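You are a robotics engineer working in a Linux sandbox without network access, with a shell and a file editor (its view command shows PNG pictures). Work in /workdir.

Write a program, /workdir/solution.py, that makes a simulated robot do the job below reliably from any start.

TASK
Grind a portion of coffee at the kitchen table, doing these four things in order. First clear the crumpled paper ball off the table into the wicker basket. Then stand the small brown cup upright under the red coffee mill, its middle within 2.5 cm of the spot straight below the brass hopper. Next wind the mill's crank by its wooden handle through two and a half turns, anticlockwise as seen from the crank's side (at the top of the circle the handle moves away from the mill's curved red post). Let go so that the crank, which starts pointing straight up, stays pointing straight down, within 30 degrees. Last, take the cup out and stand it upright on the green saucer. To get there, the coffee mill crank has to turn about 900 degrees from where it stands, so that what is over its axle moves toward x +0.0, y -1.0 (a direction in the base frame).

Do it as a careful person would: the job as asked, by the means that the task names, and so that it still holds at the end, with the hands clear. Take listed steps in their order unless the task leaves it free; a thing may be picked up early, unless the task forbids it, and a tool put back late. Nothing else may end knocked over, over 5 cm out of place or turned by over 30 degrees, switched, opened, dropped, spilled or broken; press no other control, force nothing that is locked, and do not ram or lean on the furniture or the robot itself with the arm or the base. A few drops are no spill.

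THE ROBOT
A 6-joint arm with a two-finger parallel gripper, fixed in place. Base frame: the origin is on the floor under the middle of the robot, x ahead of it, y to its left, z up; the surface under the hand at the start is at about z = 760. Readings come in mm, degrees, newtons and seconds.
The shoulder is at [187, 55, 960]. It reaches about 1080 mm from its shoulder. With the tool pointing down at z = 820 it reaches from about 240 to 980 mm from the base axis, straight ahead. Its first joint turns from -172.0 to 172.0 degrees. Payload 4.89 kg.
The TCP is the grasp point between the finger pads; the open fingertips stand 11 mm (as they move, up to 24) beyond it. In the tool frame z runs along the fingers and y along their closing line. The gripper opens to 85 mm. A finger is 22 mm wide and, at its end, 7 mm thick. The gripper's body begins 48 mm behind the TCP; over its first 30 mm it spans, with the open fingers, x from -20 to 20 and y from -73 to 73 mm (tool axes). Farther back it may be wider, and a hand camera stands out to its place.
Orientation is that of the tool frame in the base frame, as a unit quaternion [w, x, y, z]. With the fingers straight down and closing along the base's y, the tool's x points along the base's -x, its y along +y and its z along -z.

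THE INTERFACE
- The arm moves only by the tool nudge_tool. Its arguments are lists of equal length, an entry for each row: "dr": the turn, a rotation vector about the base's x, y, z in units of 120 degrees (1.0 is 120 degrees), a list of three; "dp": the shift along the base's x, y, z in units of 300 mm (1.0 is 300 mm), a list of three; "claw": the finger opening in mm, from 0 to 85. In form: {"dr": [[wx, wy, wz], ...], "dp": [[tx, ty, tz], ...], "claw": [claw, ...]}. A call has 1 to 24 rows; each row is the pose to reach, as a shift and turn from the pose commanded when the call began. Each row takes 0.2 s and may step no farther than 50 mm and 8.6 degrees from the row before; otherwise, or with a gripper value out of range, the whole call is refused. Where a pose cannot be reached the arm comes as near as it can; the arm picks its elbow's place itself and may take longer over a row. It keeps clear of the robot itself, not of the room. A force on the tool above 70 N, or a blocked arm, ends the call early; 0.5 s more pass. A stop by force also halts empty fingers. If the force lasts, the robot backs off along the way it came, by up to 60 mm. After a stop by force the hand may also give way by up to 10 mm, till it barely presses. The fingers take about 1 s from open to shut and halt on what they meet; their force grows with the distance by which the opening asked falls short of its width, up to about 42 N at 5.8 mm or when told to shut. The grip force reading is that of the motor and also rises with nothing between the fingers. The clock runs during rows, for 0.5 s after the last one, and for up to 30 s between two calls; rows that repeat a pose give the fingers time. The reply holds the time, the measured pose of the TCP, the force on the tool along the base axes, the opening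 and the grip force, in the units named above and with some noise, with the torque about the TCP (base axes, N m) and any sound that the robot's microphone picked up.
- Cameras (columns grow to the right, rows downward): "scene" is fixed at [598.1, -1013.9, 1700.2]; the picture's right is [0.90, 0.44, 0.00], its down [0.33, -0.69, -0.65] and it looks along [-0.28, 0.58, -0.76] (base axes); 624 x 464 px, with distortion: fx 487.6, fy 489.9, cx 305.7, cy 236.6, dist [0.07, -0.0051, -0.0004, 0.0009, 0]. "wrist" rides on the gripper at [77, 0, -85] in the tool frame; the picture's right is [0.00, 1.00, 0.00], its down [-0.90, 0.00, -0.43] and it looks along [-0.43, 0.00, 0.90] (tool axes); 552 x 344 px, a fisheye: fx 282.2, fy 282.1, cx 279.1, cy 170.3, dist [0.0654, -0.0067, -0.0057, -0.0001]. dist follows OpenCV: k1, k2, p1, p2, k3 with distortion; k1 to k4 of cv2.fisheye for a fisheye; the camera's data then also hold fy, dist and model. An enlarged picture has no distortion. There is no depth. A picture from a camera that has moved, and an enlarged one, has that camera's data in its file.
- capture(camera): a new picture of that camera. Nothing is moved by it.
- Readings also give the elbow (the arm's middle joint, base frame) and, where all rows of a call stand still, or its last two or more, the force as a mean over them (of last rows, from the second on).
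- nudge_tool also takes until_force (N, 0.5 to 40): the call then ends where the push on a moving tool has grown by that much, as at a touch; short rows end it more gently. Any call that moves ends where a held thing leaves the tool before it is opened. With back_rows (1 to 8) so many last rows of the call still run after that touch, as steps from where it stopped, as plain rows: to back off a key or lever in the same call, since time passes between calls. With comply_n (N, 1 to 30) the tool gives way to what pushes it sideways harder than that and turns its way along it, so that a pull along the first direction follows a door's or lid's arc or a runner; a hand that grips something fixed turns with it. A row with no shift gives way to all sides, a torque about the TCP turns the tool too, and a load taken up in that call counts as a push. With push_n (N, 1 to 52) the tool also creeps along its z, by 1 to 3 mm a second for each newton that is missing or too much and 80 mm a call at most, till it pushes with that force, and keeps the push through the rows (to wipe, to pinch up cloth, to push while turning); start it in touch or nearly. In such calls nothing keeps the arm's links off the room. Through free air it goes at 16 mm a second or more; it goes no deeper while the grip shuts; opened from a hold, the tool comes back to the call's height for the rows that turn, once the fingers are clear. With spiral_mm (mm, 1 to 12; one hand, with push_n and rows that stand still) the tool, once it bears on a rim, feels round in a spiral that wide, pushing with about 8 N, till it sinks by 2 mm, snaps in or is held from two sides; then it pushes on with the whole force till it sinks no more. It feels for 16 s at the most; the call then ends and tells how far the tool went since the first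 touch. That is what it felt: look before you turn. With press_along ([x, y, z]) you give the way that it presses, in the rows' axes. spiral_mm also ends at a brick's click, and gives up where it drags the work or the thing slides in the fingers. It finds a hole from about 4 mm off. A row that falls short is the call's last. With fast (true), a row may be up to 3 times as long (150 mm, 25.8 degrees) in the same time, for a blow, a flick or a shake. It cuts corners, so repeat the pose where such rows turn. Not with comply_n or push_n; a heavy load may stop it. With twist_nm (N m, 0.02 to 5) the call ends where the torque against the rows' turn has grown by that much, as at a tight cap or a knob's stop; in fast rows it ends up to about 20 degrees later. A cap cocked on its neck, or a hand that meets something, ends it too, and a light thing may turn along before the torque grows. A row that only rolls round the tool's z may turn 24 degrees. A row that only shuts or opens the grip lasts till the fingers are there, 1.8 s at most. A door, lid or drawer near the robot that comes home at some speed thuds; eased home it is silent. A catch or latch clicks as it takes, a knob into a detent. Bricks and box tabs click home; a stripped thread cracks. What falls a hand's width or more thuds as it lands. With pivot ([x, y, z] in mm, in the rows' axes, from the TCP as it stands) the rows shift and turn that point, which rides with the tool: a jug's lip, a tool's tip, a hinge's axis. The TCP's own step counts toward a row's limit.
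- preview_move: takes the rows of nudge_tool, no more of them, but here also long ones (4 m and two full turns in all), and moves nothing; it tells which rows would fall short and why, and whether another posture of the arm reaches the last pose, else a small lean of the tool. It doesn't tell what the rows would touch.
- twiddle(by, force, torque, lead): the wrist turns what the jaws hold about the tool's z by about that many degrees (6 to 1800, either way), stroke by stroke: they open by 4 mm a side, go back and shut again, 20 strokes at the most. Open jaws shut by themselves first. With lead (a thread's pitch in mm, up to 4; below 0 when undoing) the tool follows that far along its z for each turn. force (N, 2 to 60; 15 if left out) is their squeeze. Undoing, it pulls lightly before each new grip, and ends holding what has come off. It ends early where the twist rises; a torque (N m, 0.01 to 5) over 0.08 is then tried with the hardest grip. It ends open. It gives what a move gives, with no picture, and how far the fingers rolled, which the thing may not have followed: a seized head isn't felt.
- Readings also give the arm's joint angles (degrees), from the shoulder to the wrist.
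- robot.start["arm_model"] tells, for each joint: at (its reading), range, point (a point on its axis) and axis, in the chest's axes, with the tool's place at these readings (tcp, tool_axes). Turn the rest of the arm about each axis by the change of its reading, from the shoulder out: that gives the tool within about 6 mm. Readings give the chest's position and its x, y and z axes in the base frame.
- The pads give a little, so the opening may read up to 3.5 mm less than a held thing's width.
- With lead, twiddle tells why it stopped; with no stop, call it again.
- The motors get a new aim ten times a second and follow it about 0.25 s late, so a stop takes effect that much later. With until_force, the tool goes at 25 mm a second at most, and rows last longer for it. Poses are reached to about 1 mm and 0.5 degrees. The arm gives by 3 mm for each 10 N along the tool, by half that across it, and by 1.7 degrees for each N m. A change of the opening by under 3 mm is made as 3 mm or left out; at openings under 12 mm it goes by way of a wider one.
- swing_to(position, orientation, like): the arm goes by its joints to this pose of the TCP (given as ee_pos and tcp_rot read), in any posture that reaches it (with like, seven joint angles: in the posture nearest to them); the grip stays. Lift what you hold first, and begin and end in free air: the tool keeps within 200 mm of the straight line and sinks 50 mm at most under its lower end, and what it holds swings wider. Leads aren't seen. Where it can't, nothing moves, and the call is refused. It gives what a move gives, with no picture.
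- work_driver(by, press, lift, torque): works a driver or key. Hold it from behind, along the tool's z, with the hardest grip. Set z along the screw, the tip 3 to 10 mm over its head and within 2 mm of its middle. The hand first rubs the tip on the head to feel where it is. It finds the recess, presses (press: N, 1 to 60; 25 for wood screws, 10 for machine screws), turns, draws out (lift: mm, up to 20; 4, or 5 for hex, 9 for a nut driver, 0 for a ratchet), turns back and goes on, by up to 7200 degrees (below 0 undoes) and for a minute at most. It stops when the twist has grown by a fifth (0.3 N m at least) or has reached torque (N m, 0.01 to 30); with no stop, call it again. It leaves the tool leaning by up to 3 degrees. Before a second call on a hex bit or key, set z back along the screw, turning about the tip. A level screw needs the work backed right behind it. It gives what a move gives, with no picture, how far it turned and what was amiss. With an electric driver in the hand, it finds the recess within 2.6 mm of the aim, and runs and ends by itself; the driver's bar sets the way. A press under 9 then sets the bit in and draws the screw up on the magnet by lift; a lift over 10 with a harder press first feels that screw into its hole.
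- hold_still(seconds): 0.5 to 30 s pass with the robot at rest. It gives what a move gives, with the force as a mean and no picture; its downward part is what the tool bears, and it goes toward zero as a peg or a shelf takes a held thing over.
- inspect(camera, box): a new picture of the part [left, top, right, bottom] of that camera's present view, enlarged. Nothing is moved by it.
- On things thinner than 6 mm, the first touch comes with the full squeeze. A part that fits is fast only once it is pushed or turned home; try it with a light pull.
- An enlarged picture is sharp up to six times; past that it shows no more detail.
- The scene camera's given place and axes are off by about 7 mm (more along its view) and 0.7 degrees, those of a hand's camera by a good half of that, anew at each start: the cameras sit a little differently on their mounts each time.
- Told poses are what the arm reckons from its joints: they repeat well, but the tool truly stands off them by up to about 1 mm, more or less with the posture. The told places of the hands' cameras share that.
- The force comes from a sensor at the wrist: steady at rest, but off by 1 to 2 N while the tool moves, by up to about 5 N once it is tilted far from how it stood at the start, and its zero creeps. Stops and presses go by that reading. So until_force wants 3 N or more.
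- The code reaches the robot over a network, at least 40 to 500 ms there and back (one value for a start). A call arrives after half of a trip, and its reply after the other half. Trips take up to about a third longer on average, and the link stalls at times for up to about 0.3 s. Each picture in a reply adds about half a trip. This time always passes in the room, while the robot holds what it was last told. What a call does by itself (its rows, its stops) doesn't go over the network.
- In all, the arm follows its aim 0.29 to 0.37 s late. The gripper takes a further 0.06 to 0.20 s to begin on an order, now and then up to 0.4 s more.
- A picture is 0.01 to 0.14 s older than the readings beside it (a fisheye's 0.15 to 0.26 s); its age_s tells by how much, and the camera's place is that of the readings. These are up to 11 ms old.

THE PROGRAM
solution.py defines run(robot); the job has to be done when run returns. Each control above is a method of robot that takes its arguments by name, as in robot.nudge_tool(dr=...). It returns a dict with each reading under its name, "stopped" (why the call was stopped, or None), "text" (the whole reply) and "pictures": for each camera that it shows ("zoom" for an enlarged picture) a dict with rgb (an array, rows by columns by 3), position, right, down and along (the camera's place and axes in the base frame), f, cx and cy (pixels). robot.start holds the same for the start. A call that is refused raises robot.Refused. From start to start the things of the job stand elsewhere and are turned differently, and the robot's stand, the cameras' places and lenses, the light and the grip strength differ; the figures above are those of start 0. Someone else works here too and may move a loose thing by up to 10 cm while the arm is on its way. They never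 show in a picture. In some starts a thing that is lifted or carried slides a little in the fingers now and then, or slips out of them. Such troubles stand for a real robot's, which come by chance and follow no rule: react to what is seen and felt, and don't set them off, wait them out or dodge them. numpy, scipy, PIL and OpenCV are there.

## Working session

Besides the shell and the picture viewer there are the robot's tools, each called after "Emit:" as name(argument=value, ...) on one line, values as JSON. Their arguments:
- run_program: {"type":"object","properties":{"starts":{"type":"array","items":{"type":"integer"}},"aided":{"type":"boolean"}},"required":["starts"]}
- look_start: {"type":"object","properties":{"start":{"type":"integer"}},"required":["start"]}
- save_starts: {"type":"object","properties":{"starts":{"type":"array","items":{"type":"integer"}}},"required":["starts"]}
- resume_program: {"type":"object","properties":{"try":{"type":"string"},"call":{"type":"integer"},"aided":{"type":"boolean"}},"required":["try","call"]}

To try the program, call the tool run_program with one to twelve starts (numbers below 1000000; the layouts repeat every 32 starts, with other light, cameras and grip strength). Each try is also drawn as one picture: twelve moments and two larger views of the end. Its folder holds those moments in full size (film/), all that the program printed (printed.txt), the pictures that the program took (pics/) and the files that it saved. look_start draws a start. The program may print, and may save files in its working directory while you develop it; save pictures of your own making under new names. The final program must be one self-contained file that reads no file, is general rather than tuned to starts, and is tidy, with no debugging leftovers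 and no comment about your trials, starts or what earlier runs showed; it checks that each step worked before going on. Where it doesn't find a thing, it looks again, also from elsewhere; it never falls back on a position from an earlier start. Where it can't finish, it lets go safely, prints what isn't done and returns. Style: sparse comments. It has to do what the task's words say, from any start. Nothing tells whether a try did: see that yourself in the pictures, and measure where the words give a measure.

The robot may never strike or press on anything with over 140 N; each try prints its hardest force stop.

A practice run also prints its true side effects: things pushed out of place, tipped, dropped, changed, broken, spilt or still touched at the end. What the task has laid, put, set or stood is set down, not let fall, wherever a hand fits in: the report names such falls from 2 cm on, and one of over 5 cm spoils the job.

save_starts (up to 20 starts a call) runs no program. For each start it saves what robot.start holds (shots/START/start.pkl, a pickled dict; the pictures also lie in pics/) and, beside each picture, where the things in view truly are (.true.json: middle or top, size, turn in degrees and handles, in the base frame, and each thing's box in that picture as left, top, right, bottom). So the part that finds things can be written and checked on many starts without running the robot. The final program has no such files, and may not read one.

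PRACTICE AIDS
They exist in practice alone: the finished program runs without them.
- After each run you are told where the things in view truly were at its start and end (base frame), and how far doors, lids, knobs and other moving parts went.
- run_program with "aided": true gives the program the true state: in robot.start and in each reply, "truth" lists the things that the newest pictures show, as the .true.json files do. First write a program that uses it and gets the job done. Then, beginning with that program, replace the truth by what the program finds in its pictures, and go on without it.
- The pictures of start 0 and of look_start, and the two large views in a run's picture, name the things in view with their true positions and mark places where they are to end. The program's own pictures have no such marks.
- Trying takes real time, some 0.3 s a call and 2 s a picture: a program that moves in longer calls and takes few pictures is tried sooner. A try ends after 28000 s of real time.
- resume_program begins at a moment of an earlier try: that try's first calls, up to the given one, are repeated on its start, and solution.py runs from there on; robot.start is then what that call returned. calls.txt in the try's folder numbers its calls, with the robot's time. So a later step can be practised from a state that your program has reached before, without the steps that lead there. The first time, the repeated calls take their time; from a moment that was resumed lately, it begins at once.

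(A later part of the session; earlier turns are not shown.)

```bash
cd /workdir && sed -n 1,520p solution.py
```

```text
"""Grind a portion of coffee: paper ball to basket, cup under mill, wind the crank, cup to saucer.

Lengths are in mm and angles in degrees. A pose is (x, y, z, azimuth, tilt, side): the hand's camera
faces the azimuth, and the hand leans that way by tilt and across it by side. The mill's frame has
its origin on the table below the hopper, x along the crank's axle and y toward the post.
"""
import copy
from contextlib import contextmanager, suppress
from functools import lru_cache

import cv2
import numpy as np
from scipy import ndimage
from scipy.spatial import cKDTree
from scipy.spatial.transform import Rotation

TABLE = 760.0
UP = np.array([0.0, 0.0, 1.0])
OPEN = 85.0
TALLEST = 340.0

CUP_HEIGHT = 59.0
SAUCER_RADIUS, SAUCER_HEIGHT, SAUCER_FLOOR = 79.0, 22.0, 8.0
BASKET_RADIUS, BASKET_HEIGHT, BASKET_FLOOR = 111.0, 104.0, 9.0
HOPPER_RADIUS, HOPPER_HEIGHT = 52.0, 246.0
AXLE_HEIGHT, CRANK_RADIUS, HANDLE_RADIUS = 155.0, 71.0, 10.8
POST = np.array([(0, 34, 159), (0, 70, 157), (0, 105, 135), (0, 120, 90), (0, 113, 60), (0, 113, 10)], float)
WINDING = 900.0


class Trouble(Exception):
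    """A step cannot go on as planned."""


class Blocked(Trouble):
    """The map of the table leaves no room for a step."""


class Lost(Trouble):
    """A search of the whole table has not found a thing."""


# ---------------------------------------------------------------- geometry

def unit(v):
    return v / np.linalg.norm(v, axis=-1, keepdims=True)


def heading(angle):
    a = np.radians(angle)
    return np.stack([np.cos(a), np.sin(a), np.zeros_like(a)], -1)


def bearing(v):
    return np.degrees(np.arctan2(v[..., 1], v[..., 0]))


def wrap(angle, period=360):
    return (angle + period / 2) % period - period / 2


def gap(a, b):
    a, b = np.asarray(a), np.asarray(b)
    return np.sqrt((a[..., 0] - b[..., 0]) ** 2 + (a[..., 1] - b[..., 1]) ** 2)


def turn(axis, angle):
    return Rotation.from_rotvec(np.multiply.outer(angle, axis), degrees=True).as_matrix()


def ring(radius, height, count=32):
    return radius * heading(np.arange(count) * 360 / count) + height * UP


def posed(position, azimuth, tilt=0.0, side=0.0):
    return np.stack(np.broadcast_arrays(*np.moveaxis(position, -1, 0), azimuth, tilt, side), -1)


def tool_axes(poses):
    angles = poses[..., 3:].reshape(-1, 3) + [0, 0, 180]
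    return Rotation.from_euler('ZYX', angles, degrees=True).as_matrix().reshape(poses.shape[:-1] + (3, 3))


def shifted(poses, by):
    return posed(poses[..., :3] + by, *np.moveaxis(poses[..., 3:], -1, 0))


def at_height(pose, height):
    return shifted(pose, (height - pose[2]) * UP)


def backed(poses, distance):
    return shifted(poses, -distance * tool_axes(poses)[..., 2])


def raised(poses, distance):
    """Poses drawn up from a grasp, and a little back if the hand leans."""
    lean = np.radians(np.minimum(poses[..., 4:5], 25))
    return shifted(poses, distance * (np.cos(lean) * UP + np.sin(lean) * heading(poses[..., 3])))


def stride(change):
    """How far the hand goes for a change of pose."""
    return np.linalg.norm(change * [1, 1, 1, 2.5, 2.5, 2.5], axis=-1)


def dense(stops, step, swing):
    """The poses from the first stop to the last, no more than step and swing apart."""
    rows = [stops[0]]
    for a, b in zip(stops, stops[1:]):
        count = int(max(np.linalg.norm((b - a)[:3]) / step, np.abs(b - a)[3:].sum() / swing)) + 1
        rows.extend(np.linspace(a, b, count + 1)[1:])
    return np.array(rows)


def crank_handle(angle, along):
    """A point on the handle's axis in the mill's frame, for a crank wound on from straight up."""
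    a = np.radians(angle)
    return np.stack(np.broadcast_arrays(along, -CRANK_RADIUS * np.sin(a), AXLE_HEIGHT + CRANK_RADIUS * np.cos(a)), -1)


class Thing:
    """Where a thing's foot stands and which way it is turned."""

    def __init__(self, foot, yaw=0.0):
        self.foot, self.yaw = np.array(foot, float), float(yaw)

    def world(self, points):
        return self.foot + points @ turn(UP, self.yaw).T

    def local(self, points):
        return (points - self.foot) @ turn(UP, self.yaw)


# ---------------------------------------------------------------- arm and hand

class Arm:
    """Closed-form kinematics in the elbow-up posture."""
    UPPER, FORE, SIDE, WRIST, HAND = 425.0, 392.0, 134.0, 100.0, 242.0
    # The upper arm stays off the robot's mast with this least lift for a pan, and this least pan for a lift.
    LEAST_LIFT = (20, 33, 60, 81, 103), (-35, -17, -13, -9, -2)
    LEAST_PAN = (-30, -15, -6, 11, 17, 22, 42, 50), (-109, -104, -112, -112, -106.5, -106.5, -115, -122)

    def __init__(self, start):
        model = start['arm_model']
        self.base = np.add(start['chest position'], model['point'][0])
        self.limits = np.delete(model['range'], 2, 0) + [5, -5]
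        self.limits[2], self.limits[4] = (15, 150), (15, 165)

    def untwisted(self, poses):
        """The same poses with each azimuth counted from the middle of the wrist's roll."""
        home = bearing(poses[..., :3] - self.base) + 165
        return posed(poses[..., :3], home + wrap(poses[..., 3] - home), poses[..., 4], poses[..., 5])

    def spheres(self, position, axes):
        """Centres and radii that cover forearm and wrist, and whether each pose is within reach."""
        x, z = axes[..., 0], axes[..., 2]
        second = position - self.HAND * z
        pan = bearing(second - self.base) - np.degrees(np.arcsin(np.minimum(self.SIDE / gap(second, self.base), 1)))
        ahead, left = heading(pan), heading(pan + 90)
        link = unit(np.cross(z, left))
        first = second - self.WRIST * link
        u, v = np.sum((first - self.base) * ahead, -1), (first - self.base)[..., 2]
        bend = (u * u + v * v - self.UPPER ** 2 - self.FORE ** 2) / (2 * self.UPPER * self.FORE)
        elbow = np.arccos(np.clip(bend, -1, 1))
        lift = np.arctan2(u, v) - np.arctan2(self.FORE * np.sin(elbow), self.UPPER + self.FORE * np.cos(elbow))
        pitch = lift + elbow + np.arctan2(link[..., 2], np.sum(link * ahead, -1))
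        yaw = np.arccos(np.clip(np.sum(z * left, -1), -1, 1))
        roll = np.arctan2(np.sum(np.cross(x, link) * z, -1), -np.sum(link * x, -1))
        joints = np.stack([pan, *np.degrees([lift, elbow, pitch, yaw, roll])], -1)
        reached = np.all((joints >= self.limits[:, 0]) & (joints <= self.limits[:, 1]), -1)
        reached &= joints[..., 1] > np.interp(pan, *self.LEAST_LIFT)
        reached &= pan > np.interp(joints[..., 1], *self.LEAST_PAN)

        knee = self.base + self.UPPER * (np.sin(lift)[..., None] * ahead + np.cos(lift)[..., None] * UP)
        end = first - self.SIDE * left
        spans = [(knee, end, (0.4, 0.6, 0.75, 0.88, 1.0), 70), (end, first, (-0.15, 0.4, 0.7), 52),
                 (first, second, (-0.15, 0.2, 0.6, 1.0), 52)]
        centres = np.stack([a + t * (b - a) for a, b, parts, _ in spans for t in parts], -2)
        return centres, np.array([r for _, _, parts, r in spans for _ in parts]), reached


def hand_spheres(opening):
    """Rows of x, y, z and radius in the tool frame that cover the hand and its camera."""
    half, tip = opening / 2, np.interp(opening, [0, 30, 60, OPEN], [24, 23, 19, 11])
    side = [(x, half + y, tip - z, 0) for x in (-11, 11) for y in (0, 8) for z in (0, 19)]
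    side += [(0, half + 4, tip - 36, 12), (0, half + 18, tip - 50, 15), (0, 45 + half / 4, -62, 15),
             (0, 54, -84, 15), (0, 20, -68, 20), (0, 24, -88, 20), (30, 18, -103, 3), (-30, 18, -103, 3)]
    side += [(x, y, z, 0) for x, z in ((-54, -81), (-54, -100), (-54, -120), (-32, -81)) for y in (6, 17)]
    side += [(x, 13, z, 0) for x, z in ((88, -83), (98, -107), (76, -117), (65, -93))]
    side = np.array(side, float)
    middle = [(55, 0, -115, 9)] + [(0, 0, z, 41) for z in range(-135, -280, -24)]
    return np.vstack([side, side * [1, -1, 1, 1], middle])


class Hand:
    """The robot's controls in terms of absolute poses."""

    def __init__(self, robot, arm):
        self.robot, self.claw = robot, OPEN
        self.read(robot.start)
        self.pose = arm.untwisted(self.measured)

    def read(self, reply):
        w, x, y, z = reply['tcp_rot']
        azimuth, tilt, side = Rotation.from_quat([x, y, z, w]).as_euler('ZYX', degrees=True)
        self.measured = np.array([*reply['ee_pos'], azimuth, tilt, wrap(side - 180)])
        self.width = reply['width']

    def follow(self, stops, step=35.0, swing=8.0, **options):
        """Move through the stops; returns why the move ended early, or None."""
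        path = dense([self.pose, *stops], step, swing)
        for i in range(1, len(path), 24):
            rows = path[i:i + 24]
            spin = Rotation.from_matrix(tool_axes(rows) @ tool_axes(self.pose).T).as_rotvec(degrees=True)
            try:
                reply = self.robot.nudge_tool(dp=((rows - self.pose)[:, :3] / 300).tolist(), dr=(spin / 120).tolist(),
                                              claw=[self.claw] * len(rows), **options)
            except self.robot.Refused as refusal:
                return str(refusal)
            self.read(reply)
            self.pose = rows[-1]
            miss = self.measured - self.pose
            miss[3] = wrap(miss[3])
            if reply['stopped'] or np.linalg.norm(miss[:3]) > 12 or np.abs(miss[3:]).max() > 5:
                self.pose = self.pose + miss
                return reply['stopped'] or 'the arm fell short'
        return None

    def move(self, stops, **options):
        stopped = self.follow(stops, **options)
        if stopped:
            raise Trouble(stopped)

    def grip(self, opening):
        self.claw = float(np.clip(opening, 0, OPEN))
        self.follow([self.pose])
        return self.width

    def holds(self):
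        return self.width > self.claw + 5


# ---------------------------------------------------------------- pictures

def ramp(value, low, high):
    return np.clip((value - low) / (high - low), 0, 1)


def blur(image, sigma):
    return cv2.GaussianBlur(image, (0, 0), sigma)


def pick(image, pixels):
    """Interpolated image values at pixel places; zero outside the image."""
    places = pixels.reshape(-1, pixels.shape[-2], 2).astype(np.float32)
    return cv2.remap(image, places, None, cv2.INTER_LINEAR).reshape(pixels.shape[:-1] + image.shape[2:])


def greyness(red, blue):
    return ramp(blue, 0.1, 0.4) * ramp(blue, 1.05, 0.8) * ramp(red, 0.3, 0.1) * ramp(red, -0.6, -0.4)


# How much a pixel has each look, from its redness, blueness and lightness against the table's.
LOOKS = {
    'red': lambda r, b, l: ramp(r, 0.3, 0.6),
    'brass': lambda r, b, l: ramp(-b, 0.2, 0.6) * ramp(r, -0.2, -0.1) * ramp(r, 0.5, 0.3),
    'green': lambda r, b, l: ramp(-r, 0.06, 0.18) * ramp(-l, 0.2, 0.5) * ramp(-b, -0.3, 0.1),
    'grey': lambda r, b, l: greyness(r, b),
    'white': lambda r, b, l: greyness(r, b) * ramp(b, 0.1, 0.45) * ramp(l, -0.7, -0.2),
    'dark': lambda r, b, l: ramp(-l, 0.2, 1.0),
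    'brown': lambda r, b, l: blur(ramp(r, 0.03, 0.3) * ramp(-l, 0.1, 0.6), 0.7),
    'woven': lambda r, b, l: ramp(blur(np.abs(l - blur(l, 3)), 2), 0.03, 0.1) * ramp(r, -0.12, 0) * ramp(r, 0.5, 0.3),
}


class View:
    """One picture with its camera; clear marks the pixels that nothing known hides."""

    def __init__(self, data, cast=None):
        self.told = np.array(data['position'], float), np.array([data[k] for k in ('right', 'down', 'along')]).T
        self.position, self.axes = self.told
        self.focal = data['f'], data.get('fy', data['f'])
        self.centre = data['cx'], data['cy']
        self.fisheye = data.get('model') == 'fisheye'
        self.dist = np.array(data.get('dist', np.zeros(5)), float)

        colour = blur(np.asarray(data['rgb'], np.float32), 0.6)
        r, g, b = cv2.split(np.log(colour + 6))
        tones = np.dstack([r - g, b - g, g])
        wood = (np.abs(r - g - 0.35) < 0.3) & (np.abs(b - g + 0.7) < 0.45) & (g > np.median(g))
        self.table = np.median(tones[wood] if wood.any() else tones.reshape(-1, 3), 0)
        if cast is not None:
            self.table[:2] = cast
        self.tones, self.rgb = tones - self.table, np.rint(colour).astype(np.uint8)
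        self.clear = np.pad(np.ones(g.shape, np.uint8)[2:-2, 2:-2], 2)

    def colours(self, pixels):
        return pick(self.rgb, pixels) / np.exp(self.table[2])

    def sees(self, pixels):
        return pick(self.clear, pixels) > 0

    def look(self, name):
        return LOOKS[name](*cv2.split(self.tones))

    def mask(self, points):
        cv2.fillConvexPoly(self.clear, cv2.convexHull(self.project(points).astype(np.int32)), 0)

    def remount(self, error):
        """Correct the told camera pose by a shift and a small turn in the camera's own axes."""
        position, axes = self.told
        self.position, self.axes = position + axes @ error[:3], axes @ turn(error[3:], 1.0)

    def project(self, points):
        x, y, z = np.moveaxis((points - self.position) @ self.axes, -1, 0)
        if self.fisheye:
            r = np.sqrt(x * x + y * y) + 1e-9
            t = np.arctan2(r, z)
            scale = t * np.polyval([*self.dist[3::-1], 1], np.minimum(t, 1.4) ** 2) / r
            u, v = x * scale, y * scale
        else:
            k1, k2, p1, p2, k3 = self.dist
            x, y = x / np.maximum(z, 1), y / np.maximum(z, 1)
            r2 = np.minimum(x * x + y * y, 2)
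            scale = np.polyval([k3, k2, k1, 1], r2)
            u = x * scale + 2 * p1 * x * y + p2 * (r2 + 2 * x * x)
            v = y * scale + 2 * p2 * x * y + p1 * (r2 + 2 * y * y)
        return np.stack([u * self.focal[0] + self.centre[0], v * self.focal[1] + self.centre[1]], -1)


def finger_shapes(opening):
    """Corners in the tool frame of the parts of the hand that its camera sees."""
    half, tip = opening / 2, np.interp(opening, [30, 60, OPEN], [26, 22, 14])
    finger = [(half + y, z) for y in (-2, 11) for z in (tip, tip - 45)]
    link = [(half, tip - 38), (half + 27, tip - 38), (80, -62), (18, -62), (half - 14, tip - 44)]
    return [np.array([(x, side * y, z) for x in (-13, 13) for y, z in part])
            for side in (-1, 1) for part in (finger, link)]


# ---------------------------------------------------------------- finding things

def strip(x0, x1, y0, y1):
    return np.mgrid[x0:x1 + 1, y0:y1 + 1].reshape(2, -1).T


def patch(inner, outer):
    places = strip(-outer, outer, -outer, outer)
    size = np.hypot(*places.T)
    return places[(size >= inner) & (size <= outer)]


def mirrored(places):
    return np.vstack([places, places * [-1, 1]])


# Each layer of a template is a look, a height, the places that it covers and a weight.
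TEMPLATES = {
    'mill': [('red', 8, strip(-30, 30, 60, 190), 0.45), ('red', 8, mirrored(strip(48, 70, 55, 195)), -0.3),
             ('red', 150, np.vstack([patch(0, 28), strip(-10, 10, 30, 90)]), 0.35),
             ('red', 150, mirrored(strip(48, 75, -40, 10)), -0.3), ('red', 80, patch(0, 10) + [0, 116], 0.15),
             ('brass', 240, patch(15, 46), 0.3), ('red', 240, patch(0, 46), -0.3)],
    'saucer': [('green', 18, patch(45, 74), 1.0), ('green', 18, patch(84, 100), -1.0)],
    'basket': [('woven', 92, patch(88, 110), 0.6), ('woven', 50, patch(75, 95), 0.4),
               ('woven', 92, patch(122, 140), -0.6), ('woven', 9, patch(0, 55), -0.4)],
    'cup': [('grey', 58, patch(16, 29), 1.0), ('grey', 58, patch(33, 42), -1.0),
            ('dark', 20, patch(0, 16), 0.3), ('white', 20, patch(0, 16), -0.3)],
    'ball': [('white', 22, patch(0, 23), 1.0), ('white', 22, patch(35, 46), -1.0),
             ('dark', 22, patch(0, 18), -0.7), ('red', 22, patch(0, 42), -2.0)],
}

# Each outline is the points of a convex solid and the change of tones from outside to inside, if that is known.
OUTLINES = {
    'mill': [(ring(51.1, 247, 48), None),
             (np.array([(x, y, z) for x in (-34.5, 34.5) for y in (56, 200) for z in (0, 11.4)]), (1, 0, 0))],
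    'saucer': [(ring(78, 20, 48), (-1, -0.3, -0.5))],
    'cup': [(ring(30.2, 58.5), (-0.8, 0.8, 0))],
}


def score_map(views, template, centre, span, step, yaws=(0.0,)):
    """A template's score for each yaw and each foot within span of centre, and those feet."""
    def grid(reach):
        return centre + step * np.moveaxis(np.mgrid[-reach:reach + 1, -reach:reach + 1, 0:1][..., 0], 0, -1)

    feet = grid(int(span / step))
    scores = np.zeros((len(yaws), *feet.shape[:2]), np.float32)
    for look, height, places, weight in template:
        margin = int(np.hypot(*places.T).max() / step) + 1
        level, shown, seen = grid(int(span / step) + margin) + height * UP, 0, 0
        for view in views:
            pixels = view.project(level)
            clear = view.sees(pixels).astype(np.float32)
            shown, seen = shown + clear * pick(view.look(look), pixels), seen + clear
        images = np.array([shown, seen]) / np.maximum(seen, max(1, len(views) / 5))
        for score, yaw in zip(scores, yaws):
            rows, columns = np.rint(places @ turn(UP, yaw)[:2, :2].T / step).astype(int).T + margin
            size = 2 * margin + 1
            kernel = (np.bincount(rows * size + columns, minlength=size * size) / len(places)).astype(np.float32)
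            share, cover = (cv2.matchTemplate(image, kernel.reshape(size, size), cv2.TM_CCORR) for image in images)
            score += weight * (share + (weight < 0) * np.maximum(0.4 - cover, 0)) / np.maximum(cover, 0.4)
    return scores, feet


def match(views, template, centre, span, step, yaws=(0.0,), bias=None):
    """The best score of a template near centre, and the thing standing there."""
    scores, feet = score_map(views, template, centre, span, step, yaws)
    if bias:
        scores += bias(feet)
    k, i, j = np.unravel_index(np.argmax(scores), scores.shape)
    return scores[k, i, j], Thing(feet[i, j], yaws[k])


def search(views, template, centre, span, step):
    """Like match, but close rivals are also judged by their clearest pictures, since glare spoils some."""
    def merit(rival):
        score, foot = rival
        return score + np.sort([match([view], template, foot, step, step)[0] for view in views])[-3:].mean()

    (scores,), feet = score_map(views, template, centre, span, step)
    peaks = (scores == ndimage.maximum_filter(scores, 15)) & (scores >= scores.max() - 0.2)
    rivals = sorted(zip(scores[peaks], feet[peaks]), key=lambda rival: -rival[0])[:8]
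    score, foot = max(rivals, key=merit) if len(rivals) > 1 else rivals[0]
    return score, Thing(foot)


def edges(view, thing, outline, reach, count=60):
    """Points along an outline, their normals and nearest edges in the picture, and how many points were in sight."""
    corners, tones = outline
    pixels = view.project(thing.world(corners))
    loop = cv2.convexHull(pixels.astype(np.float32), returnPoints=False)[:, 0]
    loop = np.append(loop, loop[0])
    run = np.append(0, np.cumsum(gap(pixels[loop[1:]], pixels[loop[:-1]])))
    points = np.column_stack([np.interp(np.linspace(0, run[-1], count, False), run, c) for c in corners[loop].T])
    pixels = view.project(thing.world(points))
    zoom = max(1, view.focal[0] / np.linalg.norm(thing.world(points.mean(0)) - view.position))
    normals = zoom * unit(np.roll(pixels, -1, 0) - np.roll(pixels, 1, 0) + 1e-9)[:, ::-1] * [1, -1]
    offsets = np.arange(-reach - 1, reach + 1.1, 0.25)
    probes = pixels[:, None] + offsets[:, None] * normals[:, None]
    colour, tone = (values[:, :-8] - values[:, 8:] for values in (view.colours(probes), pick(view.tones, probes)))
    change, offsets = np.linalg.norm(colour, axis=-1), offsets[4:-4]
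    if tones:
        change *= ramp(tone @ tones, 0, 0.1)
    best = np.argmax(change * (1 - 0.4 * np.abs(offsets) / reach), 1)
    strength = change[np.arange(count), best]
    weights = np.maximum(change - 0.6 * strength[:, None], 0) * (np.abs(offsets - offsets[best, None]) < 1.3) + 1e-9
    shift = (weights * offsets).sum(1) / weights.sum(1)
    visible = view.sees(probes).all(1)
    found = visible & (strength > 0.1) & (np.abs(shift) < reach - 0.5)
    return points[found], normals[found] / zoom ** 2, (pixels + shift[:, None] * normals)[found], visible.sum()


def fit(views, things, mount=None):
    """Move things, and the camera's mount if one is given, till their outlines lie on edges.

    Returns the mount and the share of each thing's visible outline that does.
    """
    def place(values):
        for thing, (x, y, yaw) in zip(things.values(), values[6:].reshape(-1, 3)):
            thing.foot[:2], thing.yaw = (x, y), yaw
        for view in views if mount is not None else ():
            view.remount(values[:6])

    def misses(values):
        place(values)
        return [((view.project(things[name].world(points)) - pixels) * normals).sum(1)
                for view, name, points, normals, pixels, _ in seen]

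    values = np.concatenate([np.zeros(6) if mount is None else mount, *([*t.foot[:2], t.yaw] for t in things.values())])
    prior = np.append(np.zeros(6), values[6:])
    slack = np.concatenate([[3] * 3, [0.25] * 3, *([30, 30, 30 if name == 'mill' else 0.01] for name in things)])
    for reach in (6, 4, 2.5):
        seen = [(view, name, *edges(view, thing, outline, reach))
                for view in views for name, thing in things.items() for outline in OUTLINES[name]]
        for _ in range(3):
            miss = np.concatenate(misses(values))
            weight = 1 / (1 + (4 * miss / reach) ** 2)
            slopes = np.array([np.concatenate(misses(values + step)) - miss for step in 0.01 * np.diag(slack)]) / 0.01
            values = values - slack * np.linalg.solve((slopes * weight) @ slopes.T + np.eye(len(slack)),
                                                      slopes @ (weight * miss) + (values - prior) / slack)
        place(values)
    counts = {name: np.zeros(2) for name in things}
    for (_, name, *_, visible), miss in zip(seen, misses(values)):
        counts[name] += [np.sum(np.abs(miss) < 1.3), visible]
    return values[:6], {name: good / max(visible, 20) for name, (good, visible) in counts.items()}


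def best_bar(views, points, ways, beside):
    """Of brown bars through points at each whole degree, the one that shows best and its lead over the others."""
    total, seen = 0, 0
    for view in views:
        across = beside * unit(np.cross(ways, points - view.position))
        pixels = view.project(np.stack([points, points + across, points - across]))
        middle, left, right = pick(view.look('brown'), pixels)
        clear = view.sees(pixels).all(0)
        total += (clear * np.maximum(middle - np.maximum(left, right), -0.1)).sum(-1)
        seen += clear.sum(-1)
    scores = ndimage.gaussian_filter1d(total / np.maximum(seen, points.shape[1] * len(views) / 3), 3, mode='wrap')
    best = np.argmax(scores)
    return float(best), scores[best] - max(scores[np.abs(wrap(np.arange(360) - best)) > 25].max(), 0)


def cup_yaw(views, foot):
    radii, heights = np.array([(37, 50), (41, 50), (45, 48), (48, 44), (50, 38), (49, 31)], float).T[..., None]
    points = foot + radii * heading(np.arange(360.0))[:, None] + heights * UP
    return best_bar(views, points, np.gradient(points, axis=1), 7)


def crank_angle(views, mill):
    points = mill.world(crank_handle(np.arange(360.0)[:, None], np.arange(76.0, 126, 6)))
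    return best_bar(views, points, heading(mill.yaw), 17)


# ---------------------------------------------------------------- other things on the table

class Overhead:
    """A picture redrawn as by a camera at the same place that looks straight down."""
    FOCAL, HALF = 240, 400
    WINDOW = 2 * strip(-2, 2, -2, 2).astype(np.int16)
```

```bash
cd /workdir && sed -n 520,960p solution.py
```

```text
    def __init__(self, view):
        self.position = view.position
        cells = np.arange(-self.HALF, self.HALF, 8) + 3.5
        sparse = view.project(view.position + np.dstack(np.broadcast_arrays(cells, cells[:, None], -self.FOCAL)))
        pixels = cv2.resize(sparse.astype(np.float32), None, fx=8, fy=8)
        colour = blur(view.colours(pixels), 0.8)
        clear = cv2.erode(view.sees(pixels).astype(np.uint8), np.ones((9, 9)))
        edge = cv2.Canny(cv2.convertScaleAbs(colour, alpha=100), 22, 50, L2gradient=True) * clear
        self.edges = np.argwhere(edge)[::3, ::-1][:20000]
        texture = np.clip(np.rint(150 * (colour - blur(colour, 3.5))), -127, 127)
        comb = np.array([1, 0] * 4 + [1], np.float32)
        self.texture = texture.astype(np.int8)
        energy = cv2.sepFilter2D(np.einsum('ijk,ijk->ij', texture, texture), -1, comb, comb)
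        self.scale = clear / (np.sqrt(energy) + 4.5)

    def patches(self, cells):
        cells = cells.astype(np.int16)
        places = (np.tile(cells, len(self.WINDOW)) + self.WINDOW.ravel()).reshape(len(cells), -1, 2)
        return (cv2.remap(self.texture, places, None, cv2.INTER_NEAREST).reshape(len(cells), -1).astype(np.float32),
                cv2.remap(self.scale, cells[None], None, cv2.INTER_NEAREST)[0])

    def blank_at(self, points):
        """Whether the picture shows only an even surface where the points would be."""
        cells = (points - self.position)[:, :2] * self.FOCAL / (self.position[2] - points[:, 2:]) + self.HALF
        return ndimage.map_coordinates(self.scale, cells.T[::-1], order=0) > 1 / 30

    def edge_points(self, others):
        """Places in the room of this picture's edges, where two other pictures clearly show the same patch."""
        if not len(self.edges) or len(others) < 2:
            return np.zeros((0, 3))
        own, scale = self.patches(self.edges)
        top = self.position[2] - TABLE
        depths = 1 / np.linspace(1 / (top + 30), 1 / (top - TALLEST), 110)
        slopes = (self.edges - self.HALF) / self.FOCAL
        agree = np.zeros((len(others), len(depths), len(own)), np.float32)
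        for other, scores in zip(others, agree):
            apart = self.position - other.position
            for depth, score in zip(depths, scores):
                cells = (apart[:2] + depth * slopes) * self.FOCAL / (depth - apart[2]) + self.HALF
                patches, scales = other.patches(np.rint(cells))
                score[:] = np.einsum('ij,ij->i', own, patches) * scale * scales
        agree = np.sort(agree, 0)[-2:].mean(0)
        best = agree.argmax(0)
        rival = np.where(np.abs(np.arange(len(depths))[:, None] - best) > 4, agree, -1).max(0)
        points = self.position + depths[best, None] * np.column_stack([slopes, -np.ones(len(own))])
        return points[agree.max(0) > np.maximum(0.7, rival + 0.03)]


class Clutter:
    """Distances to whatever else stands on the table, taken as solid from each edge seen down to the table."""
    CELL, FAR, SQUASH = 5.0, 24, np.array([1, 1, 0.5])
    OWN = {'cup': (60, 85), 'ball': (42, 60), 'saucer': (92, 70), 'basket': (128, TALLEST)}

    def __init__(self, views, room):
        points = self.agreed_edges(views)
        other = (points[:, 2] > TABLE + 12) & (room.to_mill(points, True) > 35) & (gap(points, room.arm.base) > 280)
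        for name, (radius, top) in self.OWN.items():
            other &= (gap(points, room.things[name].foot) > radius) | (points[:, 2] > TABLE + top)
        points = points[other]
        tree = cKDTree(points * self.SQUASH)
        groups = (tree.query_ball_point(point, 9) for point in tree.data)
        points = np.array([points[group].mean(0) for group in groups if len(group) >= 4]).reshape(-1, 3)
        points[:, 2] += 0.3 * np.maximum(points[:, 2] - TABLE - 120, 0)  # the top of a tall thing is easily missed

        feet = np.array([thing.foot for thing in room.things.values()])
        self.corner = np.append(feet[:, :2].min(0) - 380, TABLE)
        size = (np.append(np.ptp(feet[:, :2], axis=0) + 760, 1.3 * TALLEST + 120) // self.CELL).astype(int)
        cells = np.rint((points - self.corner) / self.CELL).astype(int)
        cells = cells[np.all((cells >= 0) & (cells < size), 1)]
        tops = np.full(size[:2], -1)
        np.maximum.at(tops, tuple(cells[:, :2].T), cells[:, 2])
        self.squares = np.full(size, self.FAR ** 2, np.uint16)
        for level in range(tops.max() + 1):
            across = cv2.distanceTransform((tops < level).astype(np.uint8), cv2.DIST_L2, cv2.DIST_MASK_PRECISE)
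            flat = np.rint(np.minimum(across, self.FAR) ** 2).astype(np.uint16)
            above = self.squares[..., level:level + self.FAR]
            np.minimum(above, flat[..., None] + np.arange(above.shape[2], dtype=np.uint16) ** 2, above)

    def agreed_edges(self, views):
        """The edge points that three pictures agree on and no two gainsay."""
        clouds, redrawn = [], lru_cache(9)(Overhead)
        for view in views:
            own, *nearest = map(redrawn, sorted(views, key=lambda other: gap(other.position, view.position))[:6])
            clouds.append(own.edge_points(nearest) * self.SQUASH)
        points = np.vstack(clouds)
        votes = sum(cKDTree(cloud).query(points, distance_upper_bound=7)[0] < 7 for cloud in clouds)
        points = points[votes >= 3] / self.SQUASH
        return points[sum(redrawn(view).blank_at(points) for view in views[::-1]) < 2]

    def distance(self, points):
        cells = np.clip(np.rint((points - self.corner) / self.CELL).astype(int), 0, np.array(self.squares.shape) - 1)
        return self.CELL * np.sqrt(self.squares[cells[..., 0], cells[..., 1], cells[..., 2]], dtype=float)


# ---------------------------------------------------------------- free room

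def block(coordinates, *spans):
    """Signed distance to the region where each coordinate lies within its span."""
    beyond = [np.maximum(low - c, c - high) for c, (low, high) in zip(coordinates, spans)]
    return np.sqrt(sum(np.maximum(b, 0) ** 2 for b in beyond)) + np.minimum(np.max(beyond, 0), 0)


def lathed(points, foot, rings):
    """Signed distance to a stack of upright rings, each (inner radius, outer radius, bottom, top)."""
    radius, height = gap(points, foot), points[..., 2] - foot[2]
    return np.min([block((radius, height), (a or -b, b), (low, high)) for a, b, low, high in rings], 0)


def rod(points, a, b, radius):
    along = np.clip((points - a) @ (b - a) / np.sum((b - a) ** 2), 0, 1)
    return np.linalg.norm(points - a - along[..., None] * (b - a), axis=-1) - radius


def choose(poses, room, least, score):
    """The best-scoring pose of those with more than the least room."""
    if room.max() <= least:
        raise Blocked('there is no room for the hand')
    return poses[np.argmax(np.where(room > least, score, -np.inf))]


class Room:
    """What stands on the table, and the ways of the arm between it."""
    SHAPES = {'cup': [(0, 33, 0, CUP_HEIGHT), (0, 45, 15, 50)],
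              'ball': [(0, 32, 0, 36)],
              'saucer': [(0, 50, 0, SAUCER_FLOOR), (55, SAUCER_RADIUS, 0, SAUCER_HEIGHT)],
              'basket': [(72, 100, 0, 50), (84, BASKET_RADIUS + 3, 50, BASKET_HEIGHT + 2)]}
    MILL = [(0, HOPPER_RADIUS, 230, HOPPER_HEIGHT), (0, 44, 210, 230), (0, 37, 176, 210), (0, 34, 125, 176),
            (0, 12, 110, 125)]
    AMPLE, TIGHT = 28.0, 9.0

    def __init__(self, arm):
        self.arm, self.things, self.crank = arm, {}, 0.0
        self.clutter = None

    def to_mill(self, points, crank):
        p = self.things['mill'].local(points)
        x, y, z = np.moveaxis(p, -1, 0)
        parts = [lathed(p, np.zeros(3), self.MILL), block((x, y, z), (-36, 36), (54, 202), (-40, 12)),
                 block((x, np.hypot(y, z - AXLE_HEIGHT)), (0, 72), (-10, 10)),
                 rod(p, np.array([-39, 0, AXLE_HEIGHT]), AXLE_HEIGHT * UP, 8)]
        parts += [rod(p, a, b, 18) for a, b in zip(POST, POST[1:])]
        if crank:
            parts += [rod(p, np.array([63, 0, AXLE_HEIGHT]), crank_handle(self.crank, 63), 9),
                      rod(p, crank_handle(self.crank, 70), crank_handle(self.crank, 124), HANDLE_RADIUS + 2)]
        return np.min(parts, 0)

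    def distance(self, points, ignore=()):
        """Distance to the nearest obstacle; the well-known mill is credited a few mm."""
        nearest = self.clutter.distance(points) if self.clutter else points[..., 2] - TABLE - TALLEST
        for name, thing in self.things.items():
            if name == 'mill':
                near = (gap(points, thing.world(np.array([25, 50, 0]))) < 240) & (points[..., 2] < TABLE + 350)
                own = self.to_mill(points[near], 'crank' not in ignore) + 6
            elif name not in ignore:
                near = (gap(points, thing.foot) < 210) & (points[..., 2] < TABLE + 210)
                own = lathed(points[near], thing.foot, self.SHAPES[name])
            else:
                continue
            nearest[near] = np.minimum(nearest[near], own)
        return nearest

    def clearance(self, poses, opening, ignore=(), load=np.zeros((0, 4))):
        """Room left round the arm, the hand and its load at each pose; negative if out of reach."""
        if poses.size > 6000:
            parts = np.array_split(poses.reshape(-1, 6), poses.size // 3000)
            return np.concatenate([self.clearance(p, opening, ignore, load) for p in parts]).reshape(poses.shape[:-1])
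        position, axes = poses[..., :3], tool_axes(poses)
        links, radii, reached = self.arm.spheres(position, axes)
        hand = np.vstack([load, hand_spheres(opening)])
        centres = np.concatenate([position[..., None, :] + hand[:, :3] @ axes.swapaxes(-1, -2), links], -2)
        radii = np.concatenate([hand[:, 3], radii])
        above = (centres[..., 2] - radii - TABLE)[..., len(load):].min(-1)
        room = np.minimum((self.distance(centres, ignore) - radii).min(-1), 6 * above)
        return np.where(reached, room, -50)

    def route(self, start, goal, opening, ignore=(), load=np.zeros((0, 4)), headroom=280):
        """Stops that lead from start to goal, and the least clearance once a cramped start is left."""
        cramp = max(0.0, self.TIGHT - self.clearance(start, opening, ignore, load))
        low, high = sorted((start[2], goal[2]))

        def room_at(poses):
            return self.clearance(poses, opening, ignore, load) + cramp * (stride(poses - start) < 45)

        def cost(vias):
            ends = np.broadcast_to([start, goal], vias.shape)
            stops = np.concatenate([ends[:, :1], vias, ends[:, 1:]], 1)
            legs = np.diff(stops, axis=1)
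            samples = stops[:, :3, None] + np.linspace(0, 1, 14)[:, None] * legs[:, :, None]
            lack = np.maximum(self.AMPLE - room_at(samples), 0)
            return (stride(legs) * (1 + (lack ** 2).mean(-1) / 25)).sum(1) + lack.max((1, 2)) ** 2

        pool = [np.linspace(start, goal, 4)[1:3]]
        for rise in np.unique(np.minimum((0, 25, 60, 110, 180, 280), headroom)):
            for shares in ((0, 1), (0, 0.5), (0.5, 1), (0.25, 0.75)):
                vias = start + np.outer(shares, goal - start)
                vias[:, 2] = high + rise
                pool.append(vias)
        pool = np.array(pool)
        costs = cost(pool)
        random = np.random.default_rng(0)
        for spread in (0, 90, 70, 50, 35, 20, 10):
            if spread:
                tries = pool[np.argsort(costs)[:4]].repeat(14, 0)
                tries += random.normal(size=tries.shape) * spread * [1, 1, 0.4, 0.5, 0, 0]
                tries[..., 2] = np.clip(tries[..., 2], low, high + headroom)
                pool, costs = np.concatenate([pool, tries]), np.concatenate([costs, cost(tries)])
            stops = [*pool[np.argmin(costs)], goal]
            room = room_at(dense([start, *stops], 8, 4))
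            if room.min() >= min(self.AMPLE, room[0], room[-1]) - 3:
                break
        return stops, room.min()

    def low_route(self, start, goal, opening, ignore, load):
        """The lowest route with room enough, so that a load that slips has not far to fall."""
        enough = min(self.TIGHT, self.clearance(goal, opening, ignore, load)) - 3
        for headroom in (0, 15, 40, 90, 280):
            stops, room = self.route(start, goal, opening, ignore, load, headroom)
            if room > enough:
                break
        return stops, room


# ---------------------------------------------------------------- looking

class Eyes:
    """Finds the things and keeps the room up to date."""
    HEIGHT = 430.0
    AREAS = np.array([(160, -40, 0), (-110, -140, 0), (-370, 0, 0)], float)
    FARTHER = np.array([(-370, -340, 0), (100, -380, 0), (-650, -100, 0), (430, -100, 0)], float)
    # The height to aim at, the distance to look from, the search step and the least score.
    SIGHTS = {'saucer': (20, 190, 4, 0.45), 'basket': (60, 230, 4, 0.33),
              'cup': (CUP_HEIGHT, 150, 2.5, 0.55), 'ball': (18, 150, 2.5, 0.4)}
    HEAD = np.vstack([ring(HOPPER_RADIUS + 1, HOPPER_HEIGHT), ring(35, 125)])

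    def __init__(self, robot, hand, room, travel):
        self.robot, self.hand, self.room, self.travel = robot, hand, room, travel
        self.things, self.arm = room.things, room.arm
        self.mount, self.cast, self.home = np.zeros(6), None, hand.pose
        self.latest, self.doubted, self.handle_known = {}, {}, False
        self.searches = iter((None, 0, -30, 30, 0))

    def wrist_view(self, data, load=None):
        view = View(data, self.cast)
        pose = self.hand.measured
        for shape in finger_shapes(self.hand.width) + ([] if load is None else [load[:, :3]]):
            view.mask(pose[:3] + shape @ tool_axes(pose).T)
        view.remount(self.mount)
        return view

    def picture(self, load=None):
        self.hand.read(self.robot.hold_still(seconds=0.5))
        return self.wrist_view(self.robot.capture(camera='wrist')['pictures']['wrist'], load)

    def behind_mill(self, view):
        """The same view without what the mill's head hides of the table."""
        view = copy.copy(view)
        view.clear = view.clear.copy()
        if view.position[2] > TABLE + HOPPER_HEIGHT + 40:
            view.mask(self.things['mill'].world(self.HEAD))
        return view

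    def resting(self, name, foot):
        """The foot of a thing, at the height of what it stands on."""
        holder, radius, floor = {'cup': ('saucer', 60, SAUCER_FLOOR),
                                 'ball': ('basket', 90, BASKET_FLOOR)}.get(name, (None, 0, 0))
        inside = holder in self.things and gap(foot, self.things[holder].foot) < radius
        return np.append(foot[:2], TABLE + floor * inside)

    def spot(self, name, views, centre, span):
        """The thing within span of centre, or None."""
        def bias(feet):
            taken = self.room.distance(feet + 15 * UP, ('ball', 'saucer', 'cup' if name == 'cup' else 'basket')) < 8
            shaded = (name == 'ball' and centre[2] > TABLE) & (gap(feet, self.things['basket'].foot) < 76)
            return 0.12 * shaded - 2.0 * taken

        _, _, step, least = self.SIGHTS[name]
        views, thing = [self.behind_mill(view) for view in views], Thing(centre)
        if span > 200:
            score, thing = search(views, TEMPLATES[name], centre, span, 2 * step)
            least *= 0.8
        elif name in OUTLINES and fit(views, {name: thing})[1][name] > 0.85:
            return thing
        else:
            score, thing = match(views, TEMPLATES[name], centre, span, step, bias=name in ('cup', 'ball') and bias)
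        thing.foot = self.resting(name, thing.foot)
        if score < least or name in OUTLINES and fit(views, {name: thing})[1][name] < 0.45:
            return None
        return thing

    # ---- the whole table

    def take_off(self):
        """Rise above all that is on the table, and swing toward the front till the arm is clear of its mast."""
        reach = np.append(self.hand.pose[:2], max(self.hand.pose[2], TABLE + self.HEIGHT)) - self.arm.base
        swings = np.linspace(0, -bearing(reach), 20)
        way = posed(self.arm.base + turn(UP, swings) @ reach, self.hand.pose[3] + swings)
        self.hand.move(way[:np.argmax(self.room.clearance(way, OPEN) > 0) + 2])
        self.home = self.hand.pose

    def circle(self, centre):
        """Pictures from high above, taken round a place or as near to it as the arm reaches."""
        shifts = np.pad(30 * patch(0, 10), ((0, 0), (0, 1)))
        azimuths = bearing(self.arm.base - centre) + np.arange(-100, 101, 40.0)
        rounds = posed(centre + shifts[:, None] + 40 * heading(azimuths) + self.HEIGHT * UP, azimuths, 3.0)
        rounds = self.arm.untwisted(rounds)
        usable = self.room.clearance(rounds, OPEN) > 20
        best = np.argmax(usable.sum(1) - np.linalg.norm(shifts, axis=1) / 100)
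        poses, views = rounds[best, usable[best]], []
        if len(poses) and stride(poses[0] - self.hand.pose) > stride(poses[-1] - self.hand.pose):
            poses = poses[::-1]
        for pose in poses:
            self.travel(pose)
            views.append(self.picture())
        return views

    def guess_mill(self):
        """The mill's rough place, from the start's pictures or else from new ones taken elsewhere."""
        foot, start = np.append(self.arm.base[:2], TABLE), self.robot.start
        for swing in self.searches:
            if swing is None:
                views = [View(start['pictures']['scene']), self.wrist_view(start['pictures']['wrist'])]
                self.take_off()
            else:
                views = self.circle(foot + 600 * heading(bearing(start['ee_pos'] - foot) + swing))[::2]
                views.append(View(self.robot.capture(camera='scene')['pictures']['scene']))
            score, mill = match(views, TEMPLATES['mill'], foot, 950, 14, np.arange(0, 360, 15.0))
            if score > 0.45:
                self.things['mill'] = mill
                return
        raise Trouble('the mill is not in sight')

    def settle_mill(self, views):
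        """Fix the mill's place, and with it how the hand's camera sits on its mount."""
        _, mill = match(views, TEMPLATES['mill'], self.things['mill'].foot, 400, 12, np.arange(0, 360, 15.0))
        score, mill = match(views, TEMPLATES['mill'], mill.foot, 24, 3, mill.yaw + np.arange(-15, 16, 2.5))
        self.things['mill'] = mill
        landmarks = {'mill': mill, 'saucer': self.spot('saucer', views, mill.foot, 650)}
        mount, shares = fit(views, {name: thing for name, thing in landmarks.items() if thing}, self.mount)
        if score < 0.6 or shares['mill'] < 0.55:
            del self.things['mill']
            raise Trouble('the mill is not in sight')
        self.mount = mount

    def survey(self, wanted=tuple(SIGHTS)):
        """Look over the table round the mill till the wanted things are found, and map the rest."""
        if 'mill' not in self.things:
            self.guess_mill()
        places, visited, views = list(self.things['mill'].world(self.AREAS)), [], []
        while places:
            for place in places[::-1] if gap(places[0], self.hand.pose) > gap(places[-1], self.hand.pose) else places:
                views += self.circle(place)
                visited.append(place)
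            self.settle_mill(views)
            mill = self.things['mill']
            found = {name: self.spot(name, views, mill.world(self.AREAS[1]), 650) for name in self.SIGHTS}
            missing = [name for name in wanted if not found[name]]
            places = [*mill.world(self.AREAS), *(thing.foot for thing in found.values() if thing)]
            places += list(mill.world(self.FARTHER)) if missing else []
            places = [place for place in places if gap(place, visited).min() > 250][:1]
        if missing:
            raise Lost(f'the {missing[0]} is nowhere in sight')
        for name, thing in found.items():
            if thing:
                self.update(name, thing)
        self.cast = np.median([view.table[:2] for view in views], 0)
        self.room.clutter = Clutter(views, self.room)

    # ---- one thing

    def update(self, name, thing):
        """Note where a thing is seen; returns how far that is from where it was thought to be."""
        known = self.things.get(name, thing)
        moved = gap(known.foot, thing.foot)
        self.things[name] = Thing(thing.foot, known.yaw)
        if name == 'cup' and moved > 20:
            self.handle_known = False
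        return moved

    def go_to_see(self, target, distance, ignore, tried):
        """Take the hand to where its camera has a free view of the target, from a side not yet tried."""
        azimuths, tilts = np.meshgrid(np.arange(0, 360, 12.0), (0, 12, 24, 36))
        poses = self.arm.untwisted(backed(posed(target, azimuths, tilts).reshape(-1, 6), distance))
        cameras = poses[:, :3] + tool_axes(poses) @ [77, 0, -85]
        sight = self.room.distance(np.linspace(target, cameras, 12)[1:], (ignore, 'saucer')).min(0)
        room = self.room.clearance(poses, OPEN)
        effort = 0.3 * poses[:, 4] + 0.02 * stride(poses - self.hand.pose)
        score = 2 * np.minimum(room, 28) + np.minimum(sight, 35) - effort
        for azimuth in tried:
            score -= 40 * ramp(np.abs(wrap(poses[:, 3] - azimuth)), 90, 0)
        pose = choose(poses, room, 10, score)
        self.travel(pose)
        tried.append(pose[3])

    def look_closely(self, name):
        height, distance, _, _ = self.SIGHTS[name]
        tried, views, misses = [], [], 0
        for _ in range(7):
            foot = self.things[name].foot
            self.go_to_see(foot + height * UP, distance, name, tried)
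            view = self.picture()
            thing = self.spot(name, [view], foot, 130)
            if not thing:
                misses += 1
                if misses == 3:
                    break
            elif self.update(name, thing) > 35:
                tried, views = [], []
            else:
                self.latest[name] = view
                views.append(self.behind_mill(view))
                if name != 'cup' or self.handle_known:
                    return True
                self.things[name].yaw, lead = cup_yaw(views, thing.foot)
                if lead > 0.1 or len(views) >= 4 or lead > 0.04 and len(views) >= 2:
                    self.handle_known = True
                    return True
        return False

    def look(self, name):
        """Find a thing anew from close by; if it isn't there, search the table for it."""
        if not self.look_closely(name):
            self.survey([name])
            if not self.look_closely(name):
                raise Trouble(f'the {name} is not in sight')
        return self.things[name]

    def confirm(self, name):
        """Check from just above a grasp that the thing is still there; returns a last correction."""
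        foot = self.things[name].foot
        if gap(self.doubted.pop(name, foot + 99), foot) < 8:
            return np.zeros(3)
        view = self.picture()
        thing = self.spot(name, [view], foot, 30)
        if not thing or gap(thing.foot, foot) > 14:
            self.doubted[name] = foot
            raise Trouble(f'the {name} has moved')
        self.update(name, self.spot(name, [self.latest[name], view], foot, 14) or self.things[name])
        return (self.things[name].foot - foot) * [1, 1, 0]

    def still_there(self, name, load):
```

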